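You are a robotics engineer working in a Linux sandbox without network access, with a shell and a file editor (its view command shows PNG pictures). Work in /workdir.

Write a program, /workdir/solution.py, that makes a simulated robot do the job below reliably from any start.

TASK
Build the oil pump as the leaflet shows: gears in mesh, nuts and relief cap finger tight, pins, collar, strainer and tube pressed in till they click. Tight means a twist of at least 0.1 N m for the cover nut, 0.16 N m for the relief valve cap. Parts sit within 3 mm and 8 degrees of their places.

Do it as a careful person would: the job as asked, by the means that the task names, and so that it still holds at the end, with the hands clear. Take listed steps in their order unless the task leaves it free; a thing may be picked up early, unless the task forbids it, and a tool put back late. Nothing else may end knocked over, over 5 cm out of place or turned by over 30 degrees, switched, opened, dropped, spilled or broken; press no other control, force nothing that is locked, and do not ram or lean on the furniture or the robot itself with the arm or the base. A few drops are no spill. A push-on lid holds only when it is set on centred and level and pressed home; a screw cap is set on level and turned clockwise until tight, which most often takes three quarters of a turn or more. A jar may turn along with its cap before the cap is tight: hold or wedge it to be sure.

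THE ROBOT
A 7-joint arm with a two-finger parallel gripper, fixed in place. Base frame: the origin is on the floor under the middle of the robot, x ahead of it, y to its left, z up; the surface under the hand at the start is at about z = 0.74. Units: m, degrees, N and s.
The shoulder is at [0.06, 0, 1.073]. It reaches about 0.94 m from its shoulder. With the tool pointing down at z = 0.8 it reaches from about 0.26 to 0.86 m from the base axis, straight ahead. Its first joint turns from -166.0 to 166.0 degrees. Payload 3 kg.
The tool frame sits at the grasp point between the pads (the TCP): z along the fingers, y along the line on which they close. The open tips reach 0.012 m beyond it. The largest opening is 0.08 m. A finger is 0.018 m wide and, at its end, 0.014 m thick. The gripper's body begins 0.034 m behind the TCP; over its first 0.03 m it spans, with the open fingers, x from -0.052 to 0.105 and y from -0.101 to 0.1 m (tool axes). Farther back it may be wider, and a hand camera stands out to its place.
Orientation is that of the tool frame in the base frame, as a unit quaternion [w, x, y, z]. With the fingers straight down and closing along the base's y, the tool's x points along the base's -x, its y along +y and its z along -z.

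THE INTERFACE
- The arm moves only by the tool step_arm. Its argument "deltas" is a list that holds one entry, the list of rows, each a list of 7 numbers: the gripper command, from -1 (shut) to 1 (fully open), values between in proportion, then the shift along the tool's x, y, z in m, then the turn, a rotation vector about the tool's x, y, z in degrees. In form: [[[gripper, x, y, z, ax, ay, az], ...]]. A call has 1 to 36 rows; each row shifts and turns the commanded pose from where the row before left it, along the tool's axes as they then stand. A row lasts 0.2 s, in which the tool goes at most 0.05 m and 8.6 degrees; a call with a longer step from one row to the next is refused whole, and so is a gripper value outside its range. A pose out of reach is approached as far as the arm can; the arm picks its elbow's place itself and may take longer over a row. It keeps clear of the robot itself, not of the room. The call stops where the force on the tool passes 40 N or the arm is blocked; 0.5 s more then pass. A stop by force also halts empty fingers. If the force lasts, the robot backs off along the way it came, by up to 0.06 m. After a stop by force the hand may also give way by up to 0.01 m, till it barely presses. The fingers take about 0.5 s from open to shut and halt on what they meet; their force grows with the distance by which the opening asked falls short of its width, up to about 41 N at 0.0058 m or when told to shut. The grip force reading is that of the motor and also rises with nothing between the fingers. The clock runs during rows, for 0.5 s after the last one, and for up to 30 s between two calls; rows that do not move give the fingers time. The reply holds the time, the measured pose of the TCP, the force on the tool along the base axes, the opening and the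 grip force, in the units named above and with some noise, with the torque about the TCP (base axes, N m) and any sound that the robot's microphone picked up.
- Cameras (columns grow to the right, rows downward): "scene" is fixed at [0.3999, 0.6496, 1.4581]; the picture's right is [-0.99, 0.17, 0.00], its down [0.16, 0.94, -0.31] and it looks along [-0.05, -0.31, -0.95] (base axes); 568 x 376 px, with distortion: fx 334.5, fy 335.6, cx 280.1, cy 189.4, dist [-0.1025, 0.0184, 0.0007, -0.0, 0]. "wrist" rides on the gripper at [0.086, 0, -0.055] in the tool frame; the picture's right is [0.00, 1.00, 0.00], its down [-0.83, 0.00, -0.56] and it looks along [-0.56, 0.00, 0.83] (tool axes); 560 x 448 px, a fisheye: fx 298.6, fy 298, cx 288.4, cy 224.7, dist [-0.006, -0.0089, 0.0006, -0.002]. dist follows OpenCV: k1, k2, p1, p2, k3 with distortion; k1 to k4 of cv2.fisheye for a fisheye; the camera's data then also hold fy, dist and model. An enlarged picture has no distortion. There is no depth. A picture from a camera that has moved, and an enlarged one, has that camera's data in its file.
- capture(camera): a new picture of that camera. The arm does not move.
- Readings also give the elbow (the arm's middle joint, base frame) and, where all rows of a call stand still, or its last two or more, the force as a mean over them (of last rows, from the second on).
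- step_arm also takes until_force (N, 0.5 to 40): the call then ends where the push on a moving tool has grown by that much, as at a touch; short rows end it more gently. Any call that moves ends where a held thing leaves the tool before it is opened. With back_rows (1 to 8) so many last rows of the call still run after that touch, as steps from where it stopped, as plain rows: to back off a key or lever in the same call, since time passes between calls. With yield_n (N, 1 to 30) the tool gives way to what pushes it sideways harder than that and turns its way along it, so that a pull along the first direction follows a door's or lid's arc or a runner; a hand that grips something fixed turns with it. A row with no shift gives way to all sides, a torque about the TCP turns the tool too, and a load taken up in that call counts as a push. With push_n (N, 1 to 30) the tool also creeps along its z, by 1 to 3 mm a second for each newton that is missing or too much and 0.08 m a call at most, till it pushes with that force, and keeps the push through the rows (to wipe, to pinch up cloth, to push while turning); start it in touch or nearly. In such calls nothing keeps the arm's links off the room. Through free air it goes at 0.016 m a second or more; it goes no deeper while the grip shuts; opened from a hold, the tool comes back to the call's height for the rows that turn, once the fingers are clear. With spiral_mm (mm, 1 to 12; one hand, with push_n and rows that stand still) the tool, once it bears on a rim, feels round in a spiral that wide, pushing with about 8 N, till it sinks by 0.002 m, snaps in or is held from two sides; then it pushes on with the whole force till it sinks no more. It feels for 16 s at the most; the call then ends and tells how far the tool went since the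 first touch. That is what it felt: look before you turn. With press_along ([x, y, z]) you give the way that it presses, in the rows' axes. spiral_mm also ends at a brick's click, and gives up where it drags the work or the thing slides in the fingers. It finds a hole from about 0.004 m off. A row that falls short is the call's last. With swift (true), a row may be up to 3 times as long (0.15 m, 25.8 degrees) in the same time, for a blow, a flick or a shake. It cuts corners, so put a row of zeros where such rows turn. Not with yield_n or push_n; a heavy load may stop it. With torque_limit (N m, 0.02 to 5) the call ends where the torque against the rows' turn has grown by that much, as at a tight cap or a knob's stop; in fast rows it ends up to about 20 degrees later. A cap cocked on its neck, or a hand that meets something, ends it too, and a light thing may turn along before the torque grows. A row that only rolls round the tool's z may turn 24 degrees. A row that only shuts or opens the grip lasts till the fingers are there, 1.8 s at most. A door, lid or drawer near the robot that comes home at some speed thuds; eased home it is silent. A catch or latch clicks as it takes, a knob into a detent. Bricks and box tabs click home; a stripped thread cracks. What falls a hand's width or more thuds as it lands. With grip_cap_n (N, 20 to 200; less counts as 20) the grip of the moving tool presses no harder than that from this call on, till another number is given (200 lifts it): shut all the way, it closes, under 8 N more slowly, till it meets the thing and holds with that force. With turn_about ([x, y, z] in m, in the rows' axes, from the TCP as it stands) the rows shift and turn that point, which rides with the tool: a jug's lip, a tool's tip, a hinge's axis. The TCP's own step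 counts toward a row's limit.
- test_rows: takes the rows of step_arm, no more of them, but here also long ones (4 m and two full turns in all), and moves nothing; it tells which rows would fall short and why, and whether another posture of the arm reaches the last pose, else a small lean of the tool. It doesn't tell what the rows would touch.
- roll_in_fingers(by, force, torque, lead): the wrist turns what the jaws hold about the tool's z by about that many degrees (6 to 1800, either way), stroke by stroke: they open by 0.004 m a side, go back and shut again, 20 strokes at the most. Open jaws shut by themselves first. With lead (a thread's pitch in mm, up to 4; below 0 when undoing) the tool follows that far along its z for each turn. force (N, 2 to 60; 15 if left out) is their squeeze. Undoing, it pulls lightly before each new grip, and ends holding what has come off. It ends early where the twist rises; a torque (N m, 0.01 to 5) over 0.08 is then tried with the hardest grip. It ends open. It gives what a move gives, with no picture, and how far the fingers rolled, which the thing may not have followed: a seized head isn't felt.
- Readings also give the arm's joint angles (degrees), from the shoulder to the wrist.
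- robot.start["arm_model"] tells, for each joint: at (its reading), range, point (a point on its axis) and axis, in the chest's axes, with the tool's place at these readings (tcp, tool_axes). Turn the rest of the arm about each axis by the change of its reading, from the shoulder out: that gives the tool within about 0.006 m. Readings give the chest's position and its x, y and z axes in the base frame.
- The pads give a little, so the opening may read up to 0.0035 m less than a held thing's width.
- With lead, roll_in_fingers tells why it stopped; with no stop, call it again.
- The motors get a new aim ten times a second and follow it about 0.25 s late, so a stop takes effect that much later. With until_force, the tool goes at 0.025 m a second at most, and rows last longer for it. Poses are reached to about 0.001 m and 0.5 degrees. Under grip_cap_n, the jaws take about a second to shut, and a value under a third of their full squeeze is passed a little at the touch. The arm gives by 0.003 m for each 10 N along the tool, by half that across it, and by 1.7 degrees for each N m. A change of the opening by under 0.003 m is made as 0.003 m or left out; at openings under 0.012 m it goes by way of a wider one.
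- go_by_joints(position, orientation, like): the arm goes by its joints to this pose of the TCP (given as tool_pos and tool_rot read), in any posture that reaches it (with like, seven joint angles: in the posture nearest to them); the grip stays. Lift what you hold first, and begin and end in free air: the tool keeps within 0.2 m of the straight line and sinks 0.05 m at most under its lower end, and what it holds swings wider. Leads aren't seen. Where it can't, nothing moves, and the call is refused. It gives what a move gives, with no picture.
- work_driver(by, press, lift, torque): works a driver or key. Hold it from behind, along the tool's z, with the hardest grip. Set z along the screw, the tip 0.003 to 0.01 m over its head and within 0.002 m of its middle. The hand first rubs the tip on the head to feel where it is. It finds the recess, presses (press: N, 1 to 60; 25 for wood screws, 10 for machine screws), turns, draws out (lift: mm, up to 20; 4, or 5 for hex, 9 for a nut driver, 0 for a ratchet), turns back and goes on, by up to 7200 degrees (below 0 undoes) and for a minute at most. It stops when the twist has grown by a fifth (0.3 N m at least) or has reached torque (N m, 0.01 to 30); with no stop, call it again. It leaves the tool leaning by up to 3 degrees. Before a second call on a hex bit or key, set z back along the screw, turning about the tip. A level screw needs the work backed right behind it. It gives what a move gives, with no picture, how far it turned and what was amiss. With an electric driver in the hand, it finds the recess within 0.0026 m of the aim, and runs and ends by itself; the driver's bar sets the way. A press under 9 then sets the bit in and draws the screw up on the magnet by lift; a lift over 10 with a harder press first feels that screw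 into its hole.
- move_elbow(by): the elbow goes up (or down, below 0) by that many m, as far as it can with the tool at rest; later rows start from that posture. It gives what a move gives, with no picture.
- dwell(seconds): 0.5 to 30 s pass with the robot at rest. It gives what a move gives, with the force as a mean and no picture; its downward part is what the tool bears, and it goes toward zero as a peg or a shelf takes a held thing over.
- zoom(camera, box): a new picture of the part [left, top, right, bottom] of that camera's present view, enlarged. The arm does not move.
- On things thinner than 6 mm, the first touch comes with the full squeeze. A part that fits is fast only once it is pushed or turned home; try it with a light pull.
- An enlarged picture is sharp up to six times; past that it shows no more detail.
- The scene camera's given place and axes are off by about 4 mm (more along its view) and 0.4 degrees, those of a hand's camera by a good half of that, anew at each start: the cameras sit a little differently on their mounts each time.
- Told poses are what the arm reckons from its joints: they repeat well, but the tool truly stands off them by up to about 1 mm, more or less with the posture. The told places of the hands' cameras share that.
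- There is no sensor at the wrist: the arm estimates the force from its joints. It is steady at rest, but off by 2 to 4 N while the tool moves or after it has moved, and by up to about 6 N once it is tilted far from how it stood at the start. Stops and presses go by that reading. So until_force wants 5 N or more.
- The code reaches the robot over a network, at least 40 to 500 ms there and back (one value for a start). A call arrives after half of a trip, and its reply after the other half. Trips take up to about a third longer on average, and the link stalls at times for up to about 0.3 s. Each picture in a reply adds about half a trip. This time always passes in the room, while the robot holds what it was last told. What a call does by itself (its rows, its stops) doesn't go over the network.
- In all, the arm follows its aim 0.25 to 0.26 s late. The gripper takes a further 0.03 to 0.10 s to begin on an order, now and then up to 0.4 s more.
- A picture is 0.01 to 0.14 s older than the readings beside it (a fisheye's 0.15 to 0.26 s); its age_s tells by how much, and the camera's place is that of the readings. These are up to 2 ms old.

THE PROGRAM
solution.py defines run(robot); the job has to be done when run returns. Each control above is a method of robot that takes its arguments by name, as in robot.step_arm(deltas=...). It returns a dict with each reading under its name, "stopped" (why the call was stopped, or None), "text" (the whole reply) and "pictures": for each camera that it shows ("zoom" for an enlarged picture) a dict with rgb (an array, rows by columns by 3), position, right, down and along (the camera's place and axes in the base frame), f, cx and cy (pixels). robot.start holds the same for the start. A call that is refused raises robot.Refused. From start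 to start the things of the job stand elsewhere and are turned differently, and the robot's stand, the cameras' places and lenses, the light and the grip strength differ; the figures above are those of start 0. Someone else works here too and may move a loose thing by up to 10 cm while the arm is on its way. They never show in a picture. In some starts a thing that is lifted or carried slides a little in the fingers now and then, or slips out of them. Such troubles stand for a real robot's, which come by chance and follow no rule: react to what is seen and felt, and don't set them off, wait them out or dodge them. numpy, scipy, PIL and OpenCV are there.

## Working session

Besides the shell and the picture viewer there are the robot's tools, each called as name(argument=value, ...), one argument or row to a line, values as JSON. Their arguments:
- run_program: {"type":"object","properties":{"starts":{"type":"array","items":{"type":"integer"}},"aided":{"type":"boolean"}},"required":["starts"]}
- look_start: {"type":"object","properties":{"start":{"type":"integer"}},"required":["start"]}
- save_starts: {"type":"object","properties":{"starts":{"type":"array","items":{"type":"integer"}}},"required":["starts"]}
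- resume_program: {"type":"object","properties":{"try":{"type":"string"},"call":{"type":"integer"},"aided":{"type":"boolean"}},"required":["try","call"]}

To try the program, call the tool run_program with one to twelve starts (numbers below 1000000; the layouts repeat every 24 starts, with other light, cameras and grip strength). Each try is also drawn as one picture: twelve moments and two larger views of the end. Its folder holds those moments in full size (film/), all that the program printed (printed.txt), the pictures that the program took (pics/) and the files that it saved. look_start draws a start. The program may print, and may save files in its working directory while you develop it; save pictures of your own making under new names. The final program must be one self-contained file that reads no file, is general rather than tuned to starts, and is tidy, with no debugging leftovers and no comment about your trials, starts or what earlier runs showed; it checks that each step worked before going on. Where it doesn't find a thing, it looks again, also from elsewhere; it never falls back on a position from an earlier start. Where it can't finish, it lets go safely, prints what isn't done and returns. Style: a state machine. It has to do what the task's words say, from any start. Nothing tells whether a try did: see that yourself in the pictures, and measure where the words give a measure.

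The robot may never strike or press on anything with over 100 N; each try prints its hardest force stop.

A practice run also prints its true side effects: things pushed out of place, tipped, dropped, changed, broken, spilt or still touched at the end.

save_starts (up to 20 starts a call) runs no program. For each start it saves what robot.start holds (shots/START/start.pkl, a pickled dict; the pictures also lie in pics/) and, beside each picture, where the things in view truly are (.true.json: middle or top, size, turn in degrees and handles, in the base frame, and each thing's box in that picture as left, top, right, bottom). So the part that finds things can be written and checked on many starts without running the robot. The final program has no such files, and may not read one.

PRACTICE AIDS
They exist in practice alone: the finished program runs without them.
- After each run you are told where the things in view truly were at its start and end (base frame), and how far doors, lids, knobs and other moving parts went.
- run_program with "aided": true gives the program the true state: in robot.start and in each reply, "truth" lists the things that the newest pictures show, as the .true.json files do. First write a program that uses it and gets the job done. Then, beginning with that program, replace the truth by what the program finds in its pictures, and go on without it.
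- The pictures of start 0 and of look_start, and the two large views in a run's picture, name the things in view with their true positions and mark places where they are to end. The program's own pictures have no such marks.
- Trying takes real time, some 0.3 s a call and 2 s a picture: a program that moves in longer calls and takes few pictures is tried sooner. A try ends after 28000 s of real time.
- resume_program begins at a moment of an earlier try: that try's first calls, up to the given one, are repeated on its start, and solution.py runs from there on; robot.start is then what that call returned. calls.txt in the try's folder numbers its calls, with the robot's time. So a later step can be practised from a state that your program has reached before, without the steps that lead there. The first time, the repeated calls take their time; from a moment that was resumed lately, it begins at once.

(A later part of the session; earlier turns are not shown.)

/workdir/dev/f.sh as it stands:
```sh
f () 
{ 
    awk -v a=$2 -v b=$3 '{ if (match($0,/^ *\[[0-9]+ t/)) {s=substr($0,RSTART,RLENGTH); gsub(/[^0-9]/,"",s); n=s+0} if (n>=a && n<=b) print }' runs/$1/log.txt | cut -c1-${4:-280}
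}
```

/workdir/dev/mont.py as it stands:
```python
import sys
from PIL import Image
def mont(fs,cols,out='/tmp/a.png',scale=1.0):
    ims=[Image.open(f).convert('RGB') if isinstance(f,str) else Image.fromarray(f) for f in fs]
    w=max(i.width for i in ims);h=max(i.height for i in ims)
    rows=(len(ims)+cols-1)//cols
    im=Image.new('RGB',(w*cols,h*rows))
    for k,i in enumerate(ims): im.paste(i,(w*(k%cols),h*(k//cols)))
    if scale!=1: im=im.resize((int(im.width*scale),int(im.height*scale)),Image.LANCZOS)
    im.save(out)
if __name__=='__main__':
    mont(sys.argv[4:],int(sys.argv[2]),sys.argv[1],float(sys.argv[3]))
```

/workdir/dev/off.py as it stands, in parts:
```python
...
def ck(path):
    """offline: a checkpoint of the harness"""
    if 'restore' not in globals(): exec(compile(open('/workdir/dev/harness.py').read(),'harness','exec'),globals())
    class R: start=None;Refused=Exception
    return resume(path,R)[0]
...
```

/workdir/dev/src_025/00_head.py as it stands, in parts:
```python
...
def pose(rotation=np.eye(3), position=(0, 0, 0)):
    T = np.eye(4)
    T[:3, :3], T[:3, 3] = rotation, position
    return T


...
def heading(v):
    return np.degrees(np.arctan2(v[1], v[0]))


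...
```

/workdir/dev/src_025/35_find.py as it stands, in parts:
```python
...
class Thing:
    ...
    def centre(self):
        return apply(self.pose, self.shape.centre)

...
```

View /workdir/runs/026_start34/film.png

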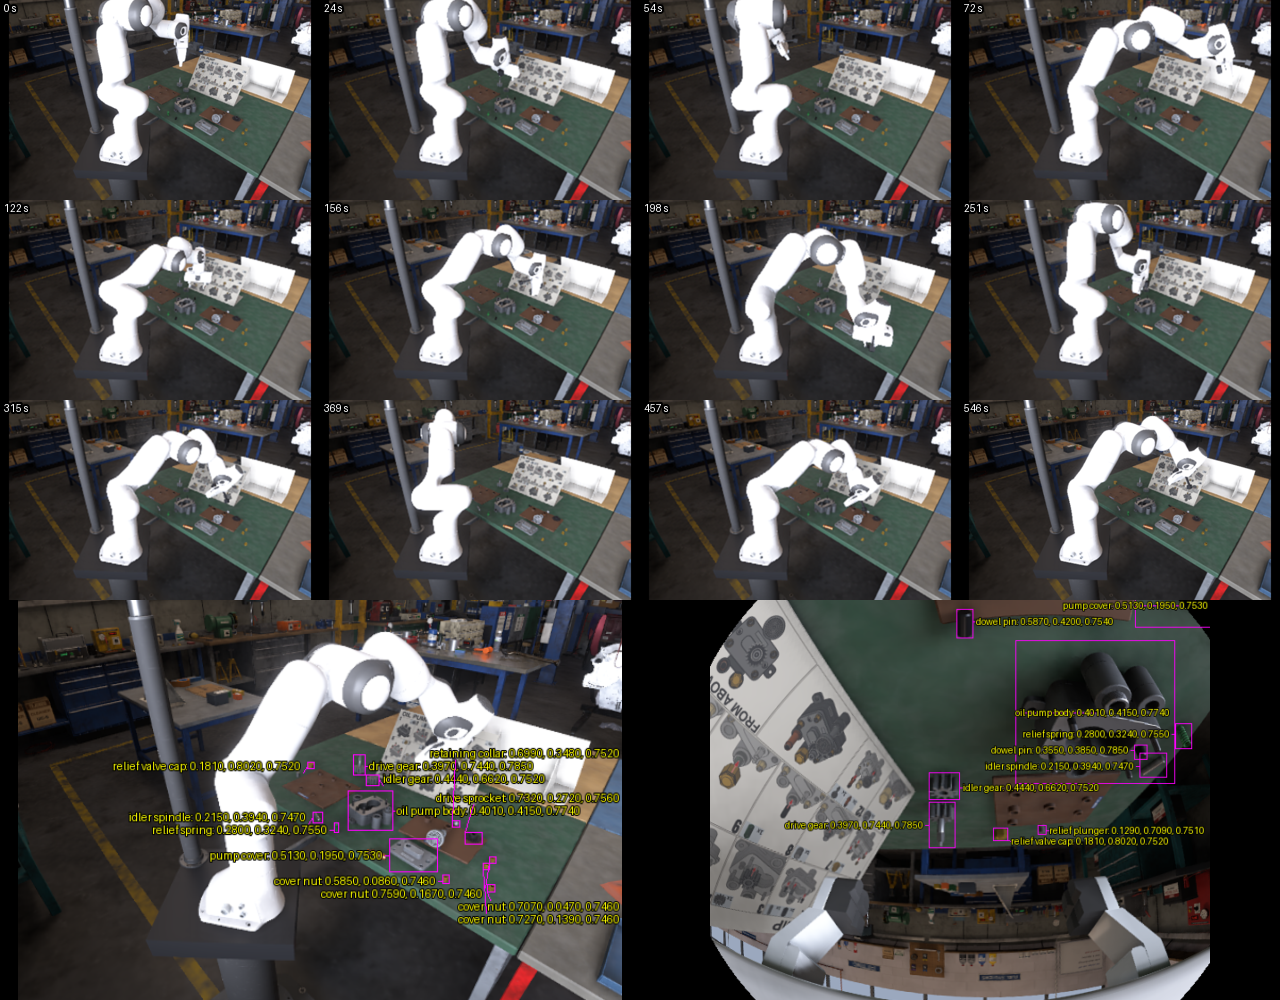

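```bash
cd /workdir; cat > /tmp/t_boards.py <<'E'
exec(open('/workdir/dev/off.py').read())
for d in sorted(glob.glob('/workdir/runs/02[56]*')):
    job=ck(sorted(glob.glob(d+'/ck_*.pkl'))[0]);tr=[]
    for l in open(d+'/views.jsonl'):
        t=json.loads(l)['truth'];t=t['things'] if isinstance(t,dict) and t else t
        for u in t:
            if ('board' in u['name'] or 'leaflet' in u['name']) and not any(np.allclose(u['centre'],o['centre'],atol=.01) for o in tr): tr.append(u)
    print(d[-7:],[(t.name,t.centre.round().tolist(),round(heading(t.pose[:3,0])),round(float(t.quality),2)) for t in job.place.furniture],'| true',[(u['centre'],u['yaw']) for u in tr])
E
cd /tmp; python3 t_boards.py; cd /workdir; python3 dev/mont.py /tmp/m.png 3 0.9 $(ls runs/026_start34/v00* | head -3)
```

```text
_start0 [('leaflet', [516.0, 741.0, 870.0], -39, 191667.0), ('board A', [194.0, 647.0, 751.0], -45, 0.79), ('board B', [615.0, 318.0, 752.0], -45, 0.73)] | true []
_start1 [('leaflet', [629.0, 698.0, 871.0], -49, 132858.0), ('board A', [195.0, 647.0, 751.0], -45, 0.79), ('board B', [612.0, 330.0, 753.0], -42, 0.68)] | true []
_start2 [('leaflet', [730.0, 629.0, 871.0], -47, 131617.0), ('board A', [302.0, 614.0, 752.0], -45, 0.7), ('board B', [722.0, 282.0, 753.0], -45, 0.64)] | true []
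_start7 [('leaflet', [607.0, 669.0, 871.0], -56, 119950.0), ('board A', [158.0, 610.0, 751.0], -45, 0.77), ('board B', [579.0, 282.0, 753.0], -45, 0.77)] | true []
start27 [('leaflet', [557.0, 773.0, 870.0], -39, 103369.0), ('board A', [193.0, 646.0, 751.0], -45, 0.8), ('board B', [615.0, 317.0, 752.0], -45, 0.76)] | true []
start28 [('leaflet', [636.0, 607.0, 871.0], -52, 130486.0), ('board A', [103.0, 591.0, 751.0], -47, 0.74), ('board B', [579.0, 282.0, 753.0], -45, 0.76)] | true []
start29 [('leaflet', [623.0, 709.0, 870.0], -32, 105281.0), ('board A', [125.0, 718.0, 751.0], -45, 0.76), ('board B', [546.0, 388.0, 752.0], -45, 0.65)] | true []
start30 [('leaflet', [642.0, 622.0, 872.0], -48, 123330.0), ('board A', [160.0, 612.0, 752.0], -45, 0.7), ('board B', [579.0, 285.0, 754.0], -45, 0.65)] | true [([0.159, 0.612, 0.75], -45.0), ([0.578, 0.285, 0.752], -45.0), ([0.655, 0.634, 0.873], -48.0)]
start32 [('leaflet', [647.0, 590.0, 871.0], -36, 131289.0), ('board A', [158.0, 612.0, 751.0], -45, 0.75), ('board B', [579.0, 283.0, 753.0], -45, 0.7)] | true []
start33 [('leaflet', [731.0, 592.0, 870.0], -35, 100737.0), ('board A', [265.0, 576.0, 751.0], -45, 0.77), ('board B', [685.0, 248.0, 752.0], -45, 0.71)] | true []
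start34 [('leaflet', [673.0, 633.0, 871.0], -44, 151200.0), ('board A', [230.0, 611.0, 751.0], -45, 0.81), ('board B', [242.0, 629.0, 753.0], -52, 0.25)] | true []
start35 [('leaflet', [655.0, 720.0, 871.0], -46, 144035.0), ('board A', [196.0, 716.0, 751.0], -45, 0.83), ('board B', [616.0, 386.0, 753.0], -45, 0.73)] | true []
```

View /tmp/m.png

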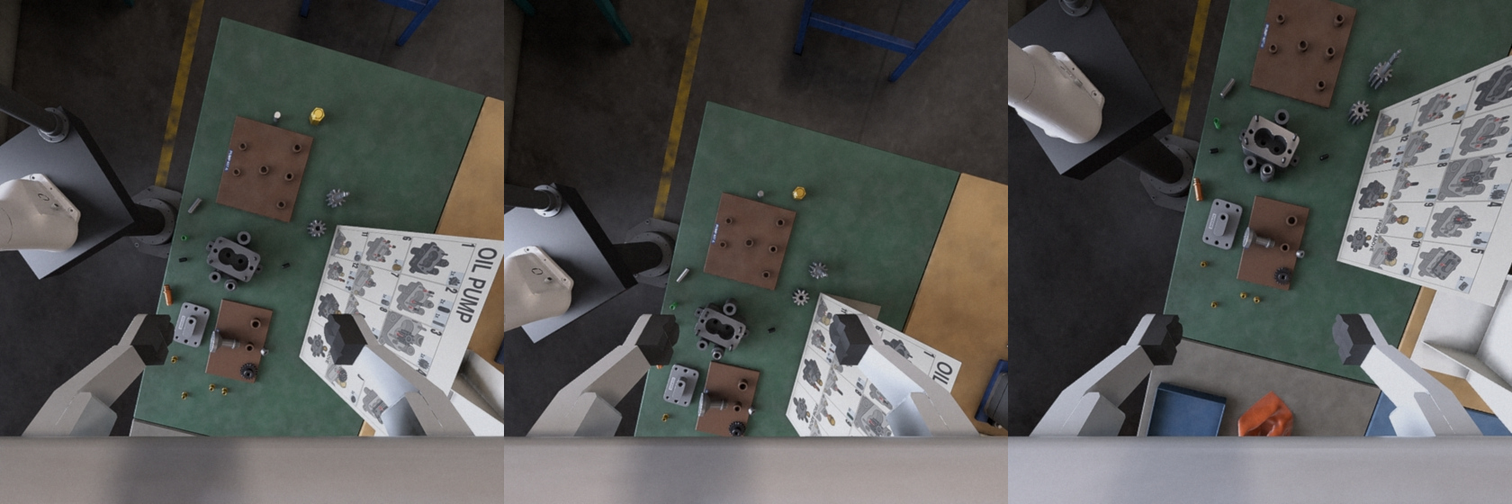

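```bash
cd /workdir; . dev/f.sh; f 026_start29 810 980 230 | sed -e "s/{'foot_top_z.*//"; ls runs/026_start29/v08[7-9]*; python3 dev/mont.py /tmp/m.png 3 0.9 $(ls runs/026_start29/v08[7-9]* | head -2) $(ls runs/026_start29/v09* | tail -1)
```

```text
   [810 t1491.5] step_arm 11 {'until_force': 6} p [283.5 566.7 835.5] F [0.3 1.  2.4] M [-0.18  0.02 -0.01] w 17.3 g 36 stopped in row 6: the force on the tool changed by as much as was asked; the commanded pos 
   [811 t1499.0] step_arm 8 {'push_n': 20, 'spiral_mm': 3, 'press_along': [-0.0081781190326225, 0.003619167591453967, 0.9999600091978847]} p [283.3 566.5 822. ] F [ 0.9 -0.1  7.7] M [-0.32  0.41  0.01] w 17.3 g 36 stopped in row 8
 inserted tube to 27.4 at [ 1.45 -0.22]
[815 t1504] step 15 insert -> CHECK cpu 0.0 
 measure tube q 0.82 [25.12 68.01 28.05] home 28 yaw 0.2 truth: none
[817 t1505] step 16 check -> CHOOSE cpu 0.4 
[817 t1505] step 16 choose -> APPROACH cpu 0.2 strainer q0.83 at [538.  417.7 777.6] lean 90.7 STAND joints [ 43.  37.  -0. 112.  -0.  31.  50.]
 sight strainer q0.83 at [538.  417.7 777.6] lean 90.7 -> strainer q0.91 at [537.9 417.8 777.8] lean 91.3 truth: none
[821 t1514] step 16 approach -> GRASP cpu 0.6 
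 inspect strainer support 0.916687837488701 moved [-0.01 -0.4  -0.01] turned [ 0.01 -0.25  0.1 ] centre in tool [-30.83  -0.24   2.71] world [538.11 417.68 808.45] lean 91.5 truth: none
[828 t1526] step 16 grasp -> SET_DOWN cpu 0.7 
   [829 t1529.0] step_arm 1 {} p [506.8 420.7 827.4] F [-0.2 -0.3  1.8] M [0.04 0.14 0.04] w 0.0 g 28 stopped in row 1: the held thing left the tool; the commanded pose is now the measured one 
[829 t1529] set_down TROUBLE the arm was stopped on its way
   [831 t1531.2] step_arm 2 {} p [507.1 420.6 844. ] F [-0.4 -1.1  0.4] M [ 0.09  0.01 -0.17] w 0.0 g 28 stopped in row 1: the held thing left the tool; the commanded pose is now the measured one 
[831 t1531] step 16 recover -> SEARCH cpu 0.0 
[838 t1541] step 16 search -> CHOOSE cpu 2.4 
      strainer q0.81 at [529.8 412.1 775.8] lean 87.9
      missing []
[838 t1541] step 16 choose -> APPROACH cpu 0.2 strainer q0.81 at [529.8 412.1 775.8] lean 87.9 STAND joints [ 43.  36.  -0. 114.  -0.  30.  51.]
 sight strainer q0.81 at [529.8 412.1 775.8] lean 87.9 -> strainer q0.93 at [529.2 412.3 775.7] lean 87.7 truth: none
[841 t1548] step 16 approach -> GRASP cpu 0.6 
 inspect strainer support 0.9256959212732876 moved [ 0.01 -0.13  0.04] turned [ 0.02 -0.5   0.28] centre in tool [-30.86  -0.19   3.58] world [528.89 412.07 805.42] lean 88.1 truth: none
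[848 t1560] step 16 grasp -> SET_DOWN cpu 0.8 
 inspect strainer support 0.932213524361868 moved [-0.   -0.01  0.03] turned [0.06 0.07 0.01] centre in tool [-30.86  -0.2    3.61] world [429.59 312.34 807.1 ] lean 0.1 truth: none
[859 t1577] step 16 set_down -> CHOOSE cpu 1.0 
[859 t1577] step 16 choose -> APPROACH cpu 0.1 strainer q1.00 at [429.  312.  781.8] lean 0.1 FIT joints [ 40.  17.  -0. 140.  -0.  23. -40.]
 sight strainer q1.00 at [429.  312.  781.8] lean 0.1 -> strainer q0.93 at [429.3 313.3 781.8] lean 0.1 truth: none
[863 t1582] step 16 approach -> GRASP cpu 0.4 
 inspect strainer support 0.837462653276872 moved [-0.04  0.08 -0.07] turned [-0.29 -0.1  -0.17] centre in tool [ 0.08  0.18 38.72] world [429.3  313.49 811.8 ] lean 0.4 truth: none
[870 t1593] step 16 grasp -> ALIGN cpu 0.9 
   [872 t1596.6] go_by_joints  {} p [439.5 362.1 866.5] F [-0.8  1.4  0.3] M [-0.29 -0.01  0.02] w 0.0 g 28 the held thing left the tool; the commanded pose is now the measured one 
[872 t1597] align TROUBLE the arm was stopped on its way
[874 t1599] step 16 recover -> SEARCH cpu 0.0 
[977 t1740] step 16 search -> FINISH cpu 12.8 
      missing ['strainer']
[979 t1748] step 16 finish -> END cpu 0.0 
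END fitted 16 real 2879 cpu 130
runs/026_start29/v0870.jpg
runs/026_start29/v0878.jpg
runs/026_start29/v0881.jpg
runs/026_start29/v0884.jpg
runs/026_start29/v0887.jpg
runs/026_start29/v0890.jpg
runs/026_start29/v0893.jpg
runs/026_start29/v0896.jpg
runs/026_start29/v0899.jpg
```

View /tmp/m.png

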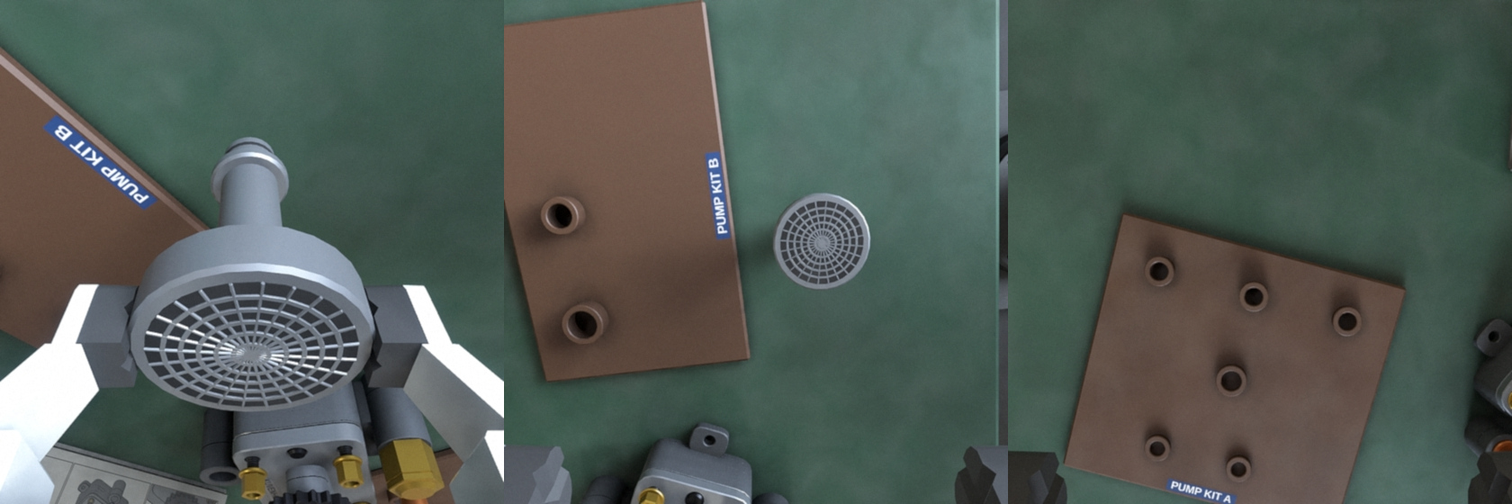

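```bash
cd /workdir; wc -l dev/src/*.py; cat dev/src/00_head.py dev/src/10_shape.py dev/src/20_models.py dev/src/25_seats.py
```

```text
    75 dev/src/00_head.py
   165 dev/src/10_shape.py
   108 dev/src/20_models.py
    47 dev/src/25_seats.py
   295 dev/src/30_view.py
   380 dev/src/35_find.py
   197 dev/src/40_arm.py
    96 dev/src/45_space.py
   330 dev/src/50_plan.py
   210 dev/src/55_scene.py
   113 dev/src/57_hand.py
   152 dev/src/58_fit.py
   243 dev/src/60_job.py
  2411 total
"""Builds the gear oil pump of the leaflet. Lengths are in mm, angles in degrees, forces in N."""
import copy
import itertools
from collections import Counter
from dataclasses import dataclass, field
from enum import Enum
from functools import cached_property

import cv2
import numpy as np
from scipy.optimize import linear_sum_assignment
from scipy.spatial.transform import Rotation

# ---------------------------------------------------------------- poses (4 x 4 matrices)

X, Y, Z = np.eye(3)


def unit(v):
    return v / np.maximum(np.linalg.norm(v, axis=-1, keepdims=True), 1e-12)


def pose(rotation=np.eye(3), position=(0, 0, 0)):
    T = np.eye(4)
    T[:3, :3], T[:3, 3] = rotation, position
    return T


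def shift(x=0.0, y=0.0, z=0.0):
    return pose(position=(x, y, z))


def turn(axis, degrees):
    return pose(cv2.Rodrigues(np.radians(degrees) * np.asarray(axis, float))[0])


def inverse(T):
    return pose(T[:3, :3].T, -T[:3, :3].T @ T[:3, 3])


def apply(T, points):
    return np.asarray(points, float) @ T[:3, :3].T + T[:3, 3]


def rotation_vector(R):
    return Rotation.from_matrix(R[:3, :3]).as_rotvec(degrees=True)


def angle_between(a, b):
    return np.degrees(np.arctan2(np.linalg.norm(np.cross(a, b)), np.dot(a, b)))


def swing(a, b):
    """The smallest rotation that takes direction a to direction b."""
    axis = np.cross(a, b)
    if np.linalg.norm(axis) < 1e-9:
        axis = np.cross(a, X if abs(a[0]) < 0.9 else Y)
    return turn(unit(axis), angle_between(a, b))


def about(point, rotation):
    return shift(*point) @ rotation @ shift(*-np.asarray(point))


def wrap(angle, period=360.0):
    return (angle + period / 2) % period - period / 2


def heading(v):
    return np.degrees(np.arctan2(v[1], v[0]))


def level(degrees):
    return np.array([np.cos(np.radians(degrees)), np.sin(np.radians(degrees)), 0.0])


# ---------------------------------------------------------------- shapes

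@dataclass
class Solid:
    """A convex outline swept along z; the profile lists (outward offset, height) from the bottom up."""
    outline: np.ndarray
    outward: np.ndarray
    profile: list
    hole: bool = False

    def ring(self, offset):
        return self.outline + offset * self.outward

    def vertices(self):
        return np.stack([np.c_[self.ring(o), np.full(len(self.outline), z)] for o, z in self.profile])


def circle_points(degrees):
    return np.c_[np.cos(np.radians(degrees)), np.sin(np.radians(degrees))]


def lathe(profile, at=(0, 0), hole=False):
    return Solid(np.tile(np.array(at, float), (48, 1)), circle_points(np.arange(48) * 7.5), profile, hole)


def rod(radius, bottom, top, at=(0, 0), chamfer=0.0):
    if not chamfer:
        return lathe([(radius, bottom), (radius, top)], at)
    return lathe([(radius - chamfer, bottom), (radius, bottom + chamfer),
                  (radius, top - chamfer), (radius - chamfer, top)], at)


def bore(radius, bottom, top, at=(0, 0)):
    return lathe([(radius, bottom), (radius, top)], at, hole=True)


def slab(length, width, corner, bottom, top):
    centres = np.array([[1, 1], [-1, 1], [-1, -1], [1, -1]]) * [length / 2 - corner, width / 2 - corner]
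    angles = np.concatenate([90 * k + np.linspace(0, 90, 7) for k in range(4)])
    return Solid(np.repeat(centres, 7, axis=0), circle_points(angles), [(corner, bottom), (corner, top)])


def prism(outline, bottom, top, hole=False):
    outline = np.array(outline, float)
    return Solid(outline, np.zeros_like(outline), [(0, bottom), (0, top)], hole)


def block(x0, x1, y0, y1, bottom, top, hole=False):
    return prism([(x0, y0), (x1, y0), (x1, y1), (x0, y1)], bottom, top, hole)


def hexagon(profile):
    """The profile lists (half the width across the flats, height)."""
    return Solid(np.zeros((6, 2)), circle_points(30 + 60 * np.arange(6)) * 2 / np.sqrt(3), profile)


def toothed(teeth, flank, bottom, top, phase=0.0):
    """A wheel with a tooth at the phase angle; the flank lists (radius, half width) from root to tip."""
    tooth = np.array([(r, -w) for r, w in flank] + [(r, w) for r, w in flank[::-1]])
    outlines = [tooth @ turn(Z, phase + 360 / teeth * k)[:2, :2].T for k in range(teeth)]
    return [prism(outline, bottom, top) for outline in [np.vstack([o[[0, -1]] for o in outlines]), *outlines]]


class Shape:
    """A rigid thing: its volume as voxels and its edges as sample points with both face normals."""

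    def __init__(self, solids, spacing=1.5, voxel=0.5):
        corners = np.vstack([s.vertices().reshape(-1, 3) for s in solids if not s.hole])
        self.solids, self.corners, self.voxel = solids, corners, voxel
        self.low, self.high = corners.min(0), corners.max(0)
        self.centre = (self.low + self.high) / 2
        self.radius = np.linalg.norm(corners - self.centre, axis=1).max()
        self._fill_voxels()
        points, tangents, first, second = map(np.vstack, zip(*(self._edge_samples(s, spacing) for s in solids)))
        outward = unit(first + second)
        real = ~self.contains(points + 1.6 * voxel * outward) & self.contains(points - 1.6 * voxel * outward)
        real &= ~(self.contains(points + 2 * voxel * (first - second)) | self.contains(points + 2 * voxel * (second - first))
                  ) | (np.sum(first * second, axis=1) > 0.5)
        self.points, self.tangents, self.outward = points[real], tangents[real], outward[real]
        self.first, self.second = first[real], second[real]
        self.sharp = np.sum(self.first * self.second, axis=1) < np.cos(np.radians(35))
        rings = [s.vertices()[:, ::2 if len(s.outline) > 30 else 1] for s in solids if not s.hole]
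        pieces = [V[k:k + 2].reshape(-1, 3) for V in rings for k in range(len(V) - 1)]
        self.piece_points, self.piece_ends = np.vstack(pieces), np.cumsum([len(piece) for piece in pieces])[:-1]
        self.skin = self._skin(2 * spacing + 0.6)
        self.hull = np.vstack([self.piece_points, self.skin[::max(1, len(self.skin) // 500)]])
        self.weight_point = self.origin + voxel * (np.argwhere(self.grid[::2, ::2, ::2]).mean(0)[::-1] * 2 + 0.5)

    @cached_property
    def fine_skin(self):
        return self._skin(max(1.0, 1.5 * self.voxel))

    def detail(self, at, radius):
        """The same shape with only those edges that lie within the radius of an upright line."""
        part, keep = copy.copy(self), np.linalg.norm(self.points[:, :2] - at, axis=1) < radius
        for name in ('points', 'tangents', 'outward', 'first', 'second', 'sharp'):
            setattr(part, name, getattr(self, name)[keep])
        return part

    def _fill_voxels(self):
        self.origin = self.low - 2 * self.voxel
        size = np.ceil((self.high - self.origin) / self.voxel).astype(int) + 3
        self.grid = np.zeros(size[::-1], np.uint8)
        heights = self.origin[2] + self.voxel * (np.arange(size[2]) + 0.5)
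        for solid in self.solids:
            offsets, levels = np.array(solid.profile, float).T
            for k in np.flatnonzero((heights > levels[0]) & (heights < levels[-1])):
                ring = (solid.ring(np.interp(heights[k], levels, offsets)) - self.origin[:2]) / self.voxel - 0.5
                cv2.fillPoly(self.grid[k], [np.round(ring * 16).astype(np.int32)], int(not solid.hole), shift=4)

    @staticmethod
    def _edge_samples(solid, spacing):
        V = solid.vertices()
        ahead = np.roll(V, -1, axis=1)
        walls = unit(np.cross(ahead[:-1] - V[1:], ahead[1:] - V[:-1])) * (-1 if solid.hole else 1)
        caps = np.broadcast_to(Z, V[:1].shape)
        faces = np.concatenate([-caps, walls, caps])
        rings = (V, ahead, faces[:-1], faces[1:])
        meridians = (V[:-1], V[1:], np.roll(walls, 1, axis=1), walls)
        start, end, first, second = (np.vstack([a.reshape(-1, 3), b.reshape(-1, 3)]) for a, b in zip(rings, meridians))
        length = np.linalg.norm(end - start, axis=1)
        total = np.cumsum(length)
        along = np.arange(spacing / 2, total[-1], spacing)
        k = np.searchsorted(total, along)
        tangent = unit(end[k] - start[k])
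        return end[k] - tangent * (total[k] - along)[:, None], tangent, first[k], second[k]

    def contains(self, points):
        index = np.clip(((points - self.origin) / self.voxel).astype(int), 0, np.array(self.grid.shape[::-1]) - 1)
        return self.grid[index[..., 2], index[..., 1], index[..., 0]] > 0

    def hides(self, points, eye):
        """Which of the points the shape hides from the eye; all in the shape's own frame."""
        rays = eye - points
        rays[np.abs(rays) < 1e-9] = 1e-9
        a, b = (self.low - points) / rays, (self.high - points) / rays
        enter = np.maximum(np.minimum(a, b).max(1), 0)
        leave = np.minimum(np.maximum(a, b).min(1), 1)
        crossing = np.flatnonzero(leave > enter)
        steps = enter[crossing, None] + (leave - enter)[crossing, None] * np.linspace(0.1, 1, 28) ** 2
        hidden = np.zeros(len(points), bool)
        hidden[crossing] = self.contains(points[crossing, None] + steps[..., None] * rays[crossing, None]).any(1)
        return hidden

    def visible_edges(self, eye):
        """Indices of the creases and outline points that show from the eye."""
        rays = eye - self.points
        a, b = np.einsum('ij,ij->i', rays, self.first) > 0, np.einsum('ij,ij->i', rays, self.second) > 0
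        index = np.flatnonzero((a != b) | (a & self.sharp))
        index = index[~self.hides(self.points[index] + 1.6 * self.voxel * self.outward[index], eye)]
        return index, (a != b)[index]

    def _skin(self, spacing):
        """Points on the surface, about that far apart."""
        z, y, x = np.nonzero(self.grid)
        solid = self.grid
        inner = (solid[z - 1, y, x] & solid[z + 1, y, x] & solid[z, y - 1, x] & solid[z, y + 1, x]
                 & solid[z, y, x - 1] & solid[z, y, x + 1])
        points = self.origin + self.voxel * (np.c_[x, y, z][inner == 0] + 0.5)
        cells = np.floor((points - self.centre) / spacing).astype(int)
        order = np.argsort(-np.linalg.norm(points - self.centre, axis=1))
        _, first = np.unique(cells[order] @ [1, 1000, 1000000], return_index=True)
        return points[order[first]]


# ---------------------------------------------------------------- the kit

# Places in the body's frame: origin on the table under the gear housing, x along it, relief valve at -x, +y.
FACE, FLOOR, STUD_TOP, NECK_TOP = 43.2, 18.0, 69.0, 57.0
DOWELS = [(55, 0), (-55, 0)]
STUDS = [(52, 30), (-52, -30), (-52, 30), (52, -30)]
IDLER, DRIVE = (20, 0), (-20, 0)
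RELIEF, OUTLET, INLET = (-25, 68), (25, 68), (0, -66)
GEAR_FLANK = [(14.65, 1.95), (18.5, 2.85), (21.5, 2.3), (23.85, 0.9)]
SQUARE = np.array([[1, 1], [-1, 1], [-1, -1], [1, -1]], float)
BOARD = 8.0
PAD_GAP = 40.0  # the opening at which the pads are looked at


def socket(at, outside, inside, top):
    return [rod(outside, BOARD, top, at), bore(inside, BOARD, top, at)]


SOCKETS = {
    'board A': [*socket((-77.8, 71.8), 11.9, 6.8, 18), *socket((0, 71.8), 11.9, 6.8, 20),
                *socket((77.8, 71.8), 11.9, 6.8, 18), *socket((0, 0), 12.8, 8.1, 16),
                *socket((25, -71.8), 10.8, 6, 14.2), *socket((-45, -71.8), 10.8, 6, 14.2)],
    'board B': [*socket((-78.4, 36.3), 14.8, 10.1, 23.3), *socket((0, 36.3), 12.7, 8.0, 23.3)],
}
SOLIDS = {
    'body': [slab(132.1, 86.4, 14.4, 0, FACE), slab(175.6, 29.5, 7, 0, 7.9), block(-27, 27, 40, 56, 0, 30),
             bore(4.2, 0, 7.9, (78, 0)), bore(4.2, 0, 7.9, (-78, 0)),
             block(-5, 5, -17.5, 17.5, FLOOR, FACE, hole=True),
             *[bore(5.9, 30, FACE, at) for at in DOWELS],
             *[bore(24.3, FLOOR, FACE, at) for at in (IDLER, DRIVE)],
             *[bore(7.0, 4, FLOOR, at) for at in (IDLER, DRIVE)],
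             *[lathe([(3.9, FACE), (3.9, 67.4), (2.7, 68.6)], at) for at in STUDS],
             rod(18.05, 0, 47.1, RELIEF), rod(11.8, 47.1, NECK_TOP, RELIEF), bore(7.9, 12, NECK_TOP, RELIEF),
             rod(16.05, 0, FACE, OUTLET), bore(8.0, 26, FACE, OUTLET),
             rod(18.0, 0, 43.0, INLET), bore(10.05, 26, 43.0, INLET)],
    'pin': [rod(6.0, 0, 22, chamfer=1.3)],
    'spindle': [rod(7.0, 0, 50, chamfer=1.3)],
    'idler gear': [*toothed(10, GEAR_FLANK, 0.3, 24.7), bore(7.15, 0.3, 24.7)],
    'drive gear': [rod(7, 0, 10.4), *toothed(10, GEAR_FLANK, 10.4, 34.6), rod(7, 34.6, 63), block(-5, 5, -5, 5, 63, 79),
                   lathe([(4, 79), (4, 88.9), (3, 89.9)])],
    'square': [block(-5, 5, -5, 5, 63, 79), lathe([(4, 79), (4, 88.9), (3, 89.9)])],
    'cover': [slab(131.9, 86, 14.2, 0.3, 9.3), slab(68.4, 27.9, 12.9, 9.3, 25.4), bore(7.1, 0.3, 25.4, DRIVE),
              *[bore(6.15, 0.3, 9.3, at) for at in DOWELS], *[bore(4.35, 0.3, 9.3, at) for at in STUDS]],
    'nut': [lathe([(9, 0.5), (9, 1.4), (8.4, 2)]), hexagon([(6.5, 2), (6.5, 11.4), (5.95, 12)]),
            lathe([(4.25, 0.5), (4.25, 11.4), (4.85, 12)], hole=True)],
    'plunger': [lathe([(5, 0), (8, 3), (8, 8), (7, 8.9), (8, 9.8), (8, 21.2), (7.2, 22)])],
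    'spring': [rod(6.9, 0.5, 29.4), bore(4.7, 0.5, 29.4)],
    'cap': [hexagon([(15, 0), (15, 21.1)]), lathe([(13.6, 21.1), (10, 24.1)]), bore(12, 0, 16)],
    'sprocket': [*toothed(18, [(22.0, 2.64), (26.9, 1.02)], 0, 6, -1.3), lathe([(14.1, 6), (14.1, 16.1), (13.2, 17)]),
                 Solid(0 * SQUARE, SQUARE, [(5.25, 0), (5.25, 16.1), (6.1, 17)], hole=True)],
    'collar': [rod(11.0, 0, 12, chamfer=0.7), bore(4.3, 0, 12)],
    'tube': [lathe([(7, 0), (8, 1), (8, 16)]), rod(12, 16, 20), rod(9, 20, 60), rod(10, 51, 53), bore(6.5, 58, 60)],
    'strainer': [lathe([(9, 0), (10, 1), (10, 15.2)]), rod(14, 15.2, 18.4),
                 lathe([(10, 18.4), (10, 53.6), (28, 70.6), (28, 81.8)])],
    'board A': [block(-119.2, 119.2, -109, 109, 0, BOARD), *SOCKETS['board A']],
    'board B': [block(-123.5, 123.5, -78.7, 78.7, 0, BOARD), *SOCKETS['board B']],
    'label': [block(-37, 37, 0, 19, BOARD - 1, BOARD)],
    'leaflet': [block(-210, 210, 0, 297, -4, 0)],
    'pads': [block(-9.2, 8.4, y, y + 9.5, -6.1, 10.4) for y in (-PAD_GAP / 2 - 9.5, PAD_GAP / 2)],
    'finger': [block(-9.5, 9, -0.3, 15, -6.5, 11), block(-10, 10, 9, 22, -14, -6.5), block(-11, 11, 11, 28, -37, -14)],
    'palm': [block(-23, 23, -101, 101, -75, -35.5)],
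}
COARSE = {'body': (1.5, 0.6), 'cover': (1.2, 0.5), 'board A': (2.5, 1.0), 'board B': (2.5, 1.0), 'leaflet': (6, 2.0),
          'label': (3, 1.0),
          'palm': (6, 2.0), 'finger': (1.0, 0.5), 'pads': (0.5, 0.25)}
SHAPES = {name: Shape(solids, *COARSE.get(name, (0.7, 0.4))) for name, solids in SOLIDS.items()}

# Turns after which a part looks nearly the same, and the detail that tells them apart.
TWINS = {'cover': (SHAPES['cover'].detail(DRIVE, 8), [turn(Z, 0), turn(Z, 180)]),
         'sprocket': (SHAPES['sprocket'].detail((0, 0), 9), [turn(Z, 20 * k) for k in range(9)]),
         'plunger': (SHAPES['plunger'], [turn(X, 0), about((0, 0, 11), turn(X, 180))])}


@dataclass
class Kind:
    """How a kind of thing looks and lies."""
    colour: str
    shade: tuple = (-9, 9)      # range of its log brightness over the mat's
    period: float = 0           # the turn about its axis after which it looks the same; 0 if round
    tilts: tuple = (0,)         # angles between its axis and the vertical in which it may rest
    reversible: bool = False    # whether both ends are alike
    ragged: bool = False        # whether its outline follows its model only roughly


STEEL, BLACK = (-0.45, 9), (-9, -0.4)
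PARTS = {
    'pin': Kind('black', BLACK, 0, (0, 90), True),
    'spindle': Kind('grey', STEEL, 0, (0, 90), True),
    'idler gear': Kind('grey', STEEL, 36, (0, 90), True),
    'drive gear': Kind('grey', STEEL, 36, (0, 90, 108)),
    'cover': Kind('grey', STEEL, 360),
    'nut': Kind('gold', period=60, tilts=(0, 100, 180)),
    'plunger': Kind('grey', STEEL, 0, (0, 90, 180)),
    'spring': Kind('green', tilts=(0, 90), reversible=True, ragged=True),
    'cap': Kind('gold', period=60, tilts=(0, 90, 180)),
    'sprocket': Kind('black', BLACK, 20, (0, 180)),
    'collar': Kind('grey', STEEL, 0, (0, 90), True),
    'tube': Kind('copper', tilts=(0, 93)),
    'strainer': Kind('grey', STEEL, 0, (60, 76, 180)),
}
BOARDS = {'board A': Kind('brown', period=360), 'board B': Kind('brown', period=360)}
KINDS = {**PARTS, **BOARDS, 'body': Kind('grey', period=360), 'leaflet': Kind('white', period=360, tilts=(60,))}

# Hues as logs of red over green and of blue over green, taken from the mat's.
HUES = {'mat': (0, 0), 'grey': (0.24, 0.14), 'brown': (0.55, -0.04), 'gold': (0.45, -0.55), 'copper': (0.72, -0.36),
        'green': (-0.42, -0.3), 'blue': (0.05, 0.5)}
AKIN = {'black': 'grey'}  # a highlight on a black part looks grey


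@dataclass
class Thread:
    pitch: float
    torque: float   # in N m, with a margin over what counts as tight
    grip: float     # height of the TCP over the part's foot while it is turned


@dataclass
class Seat:
    """A step of the leaflet: the part, and where and how it goes in. Heights are its origin's in the body's frame."""
    name: str
    at: tuple
    home: float
    entry: float    # where it first meets its hole or its stud
    held_to: float  # how far down it has to be brought, at the least, before the hand may let go
    bite: float     # how much of it the pads take
    clicks: bool = False
    thread: Thread = None
    hidden: bool = False

    @property
    def spare(self):
        return self.held_to - self.home

    @property
    def highest(self):
        """The greatest measured height at which the part counts as home."""
        return self.home + (4 if KINDS[self.name].ragged else 2)


SEATS = [
    *[Seat('pin', at, 34, FACE, 38, 10, clicks=True) for at in DOWELS],
    Seat('spindle', IDLER, 6, FLOOR, 10, 12, clicks=True),
    Seat('idler gear', IDLER, FLOOR, 56, 34, 9),
    Seat('drive gear', DRIVE, 7.7, 33, 10, 21),
    Seat('cover', (0, 0), 43.8, 98, 45, 11),
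    *[Seat('nut', at, 53.8, STUD_TOP, 60.5, 9, thread=Thread(1.25, 0.15, 15)) for at in STUDS],
    Seat('plunger', RELIEF, 14, NECK_TOP, 50, 10, hidden=True),
    Seat('spring', RELIEF, 36, NECK_TOP, 48, 11),
    Seat('cap', RELIEF, 48, 66, 53.3, 14, thread=Thread(1.5, 0.25, 21)),
    Seat('sprocket', DRIVE, 71.2, 98, 74, 9.5),
    Seat('collar', DRIVE, 88, 98, 90, 9, clicks=True),
    Seat('tube', OUTLET, 28, FACE, 31, 18, clicks=True),
    Seat('strainer', INLET, 28, FACE, 31, 14, clicks=True),
]
```

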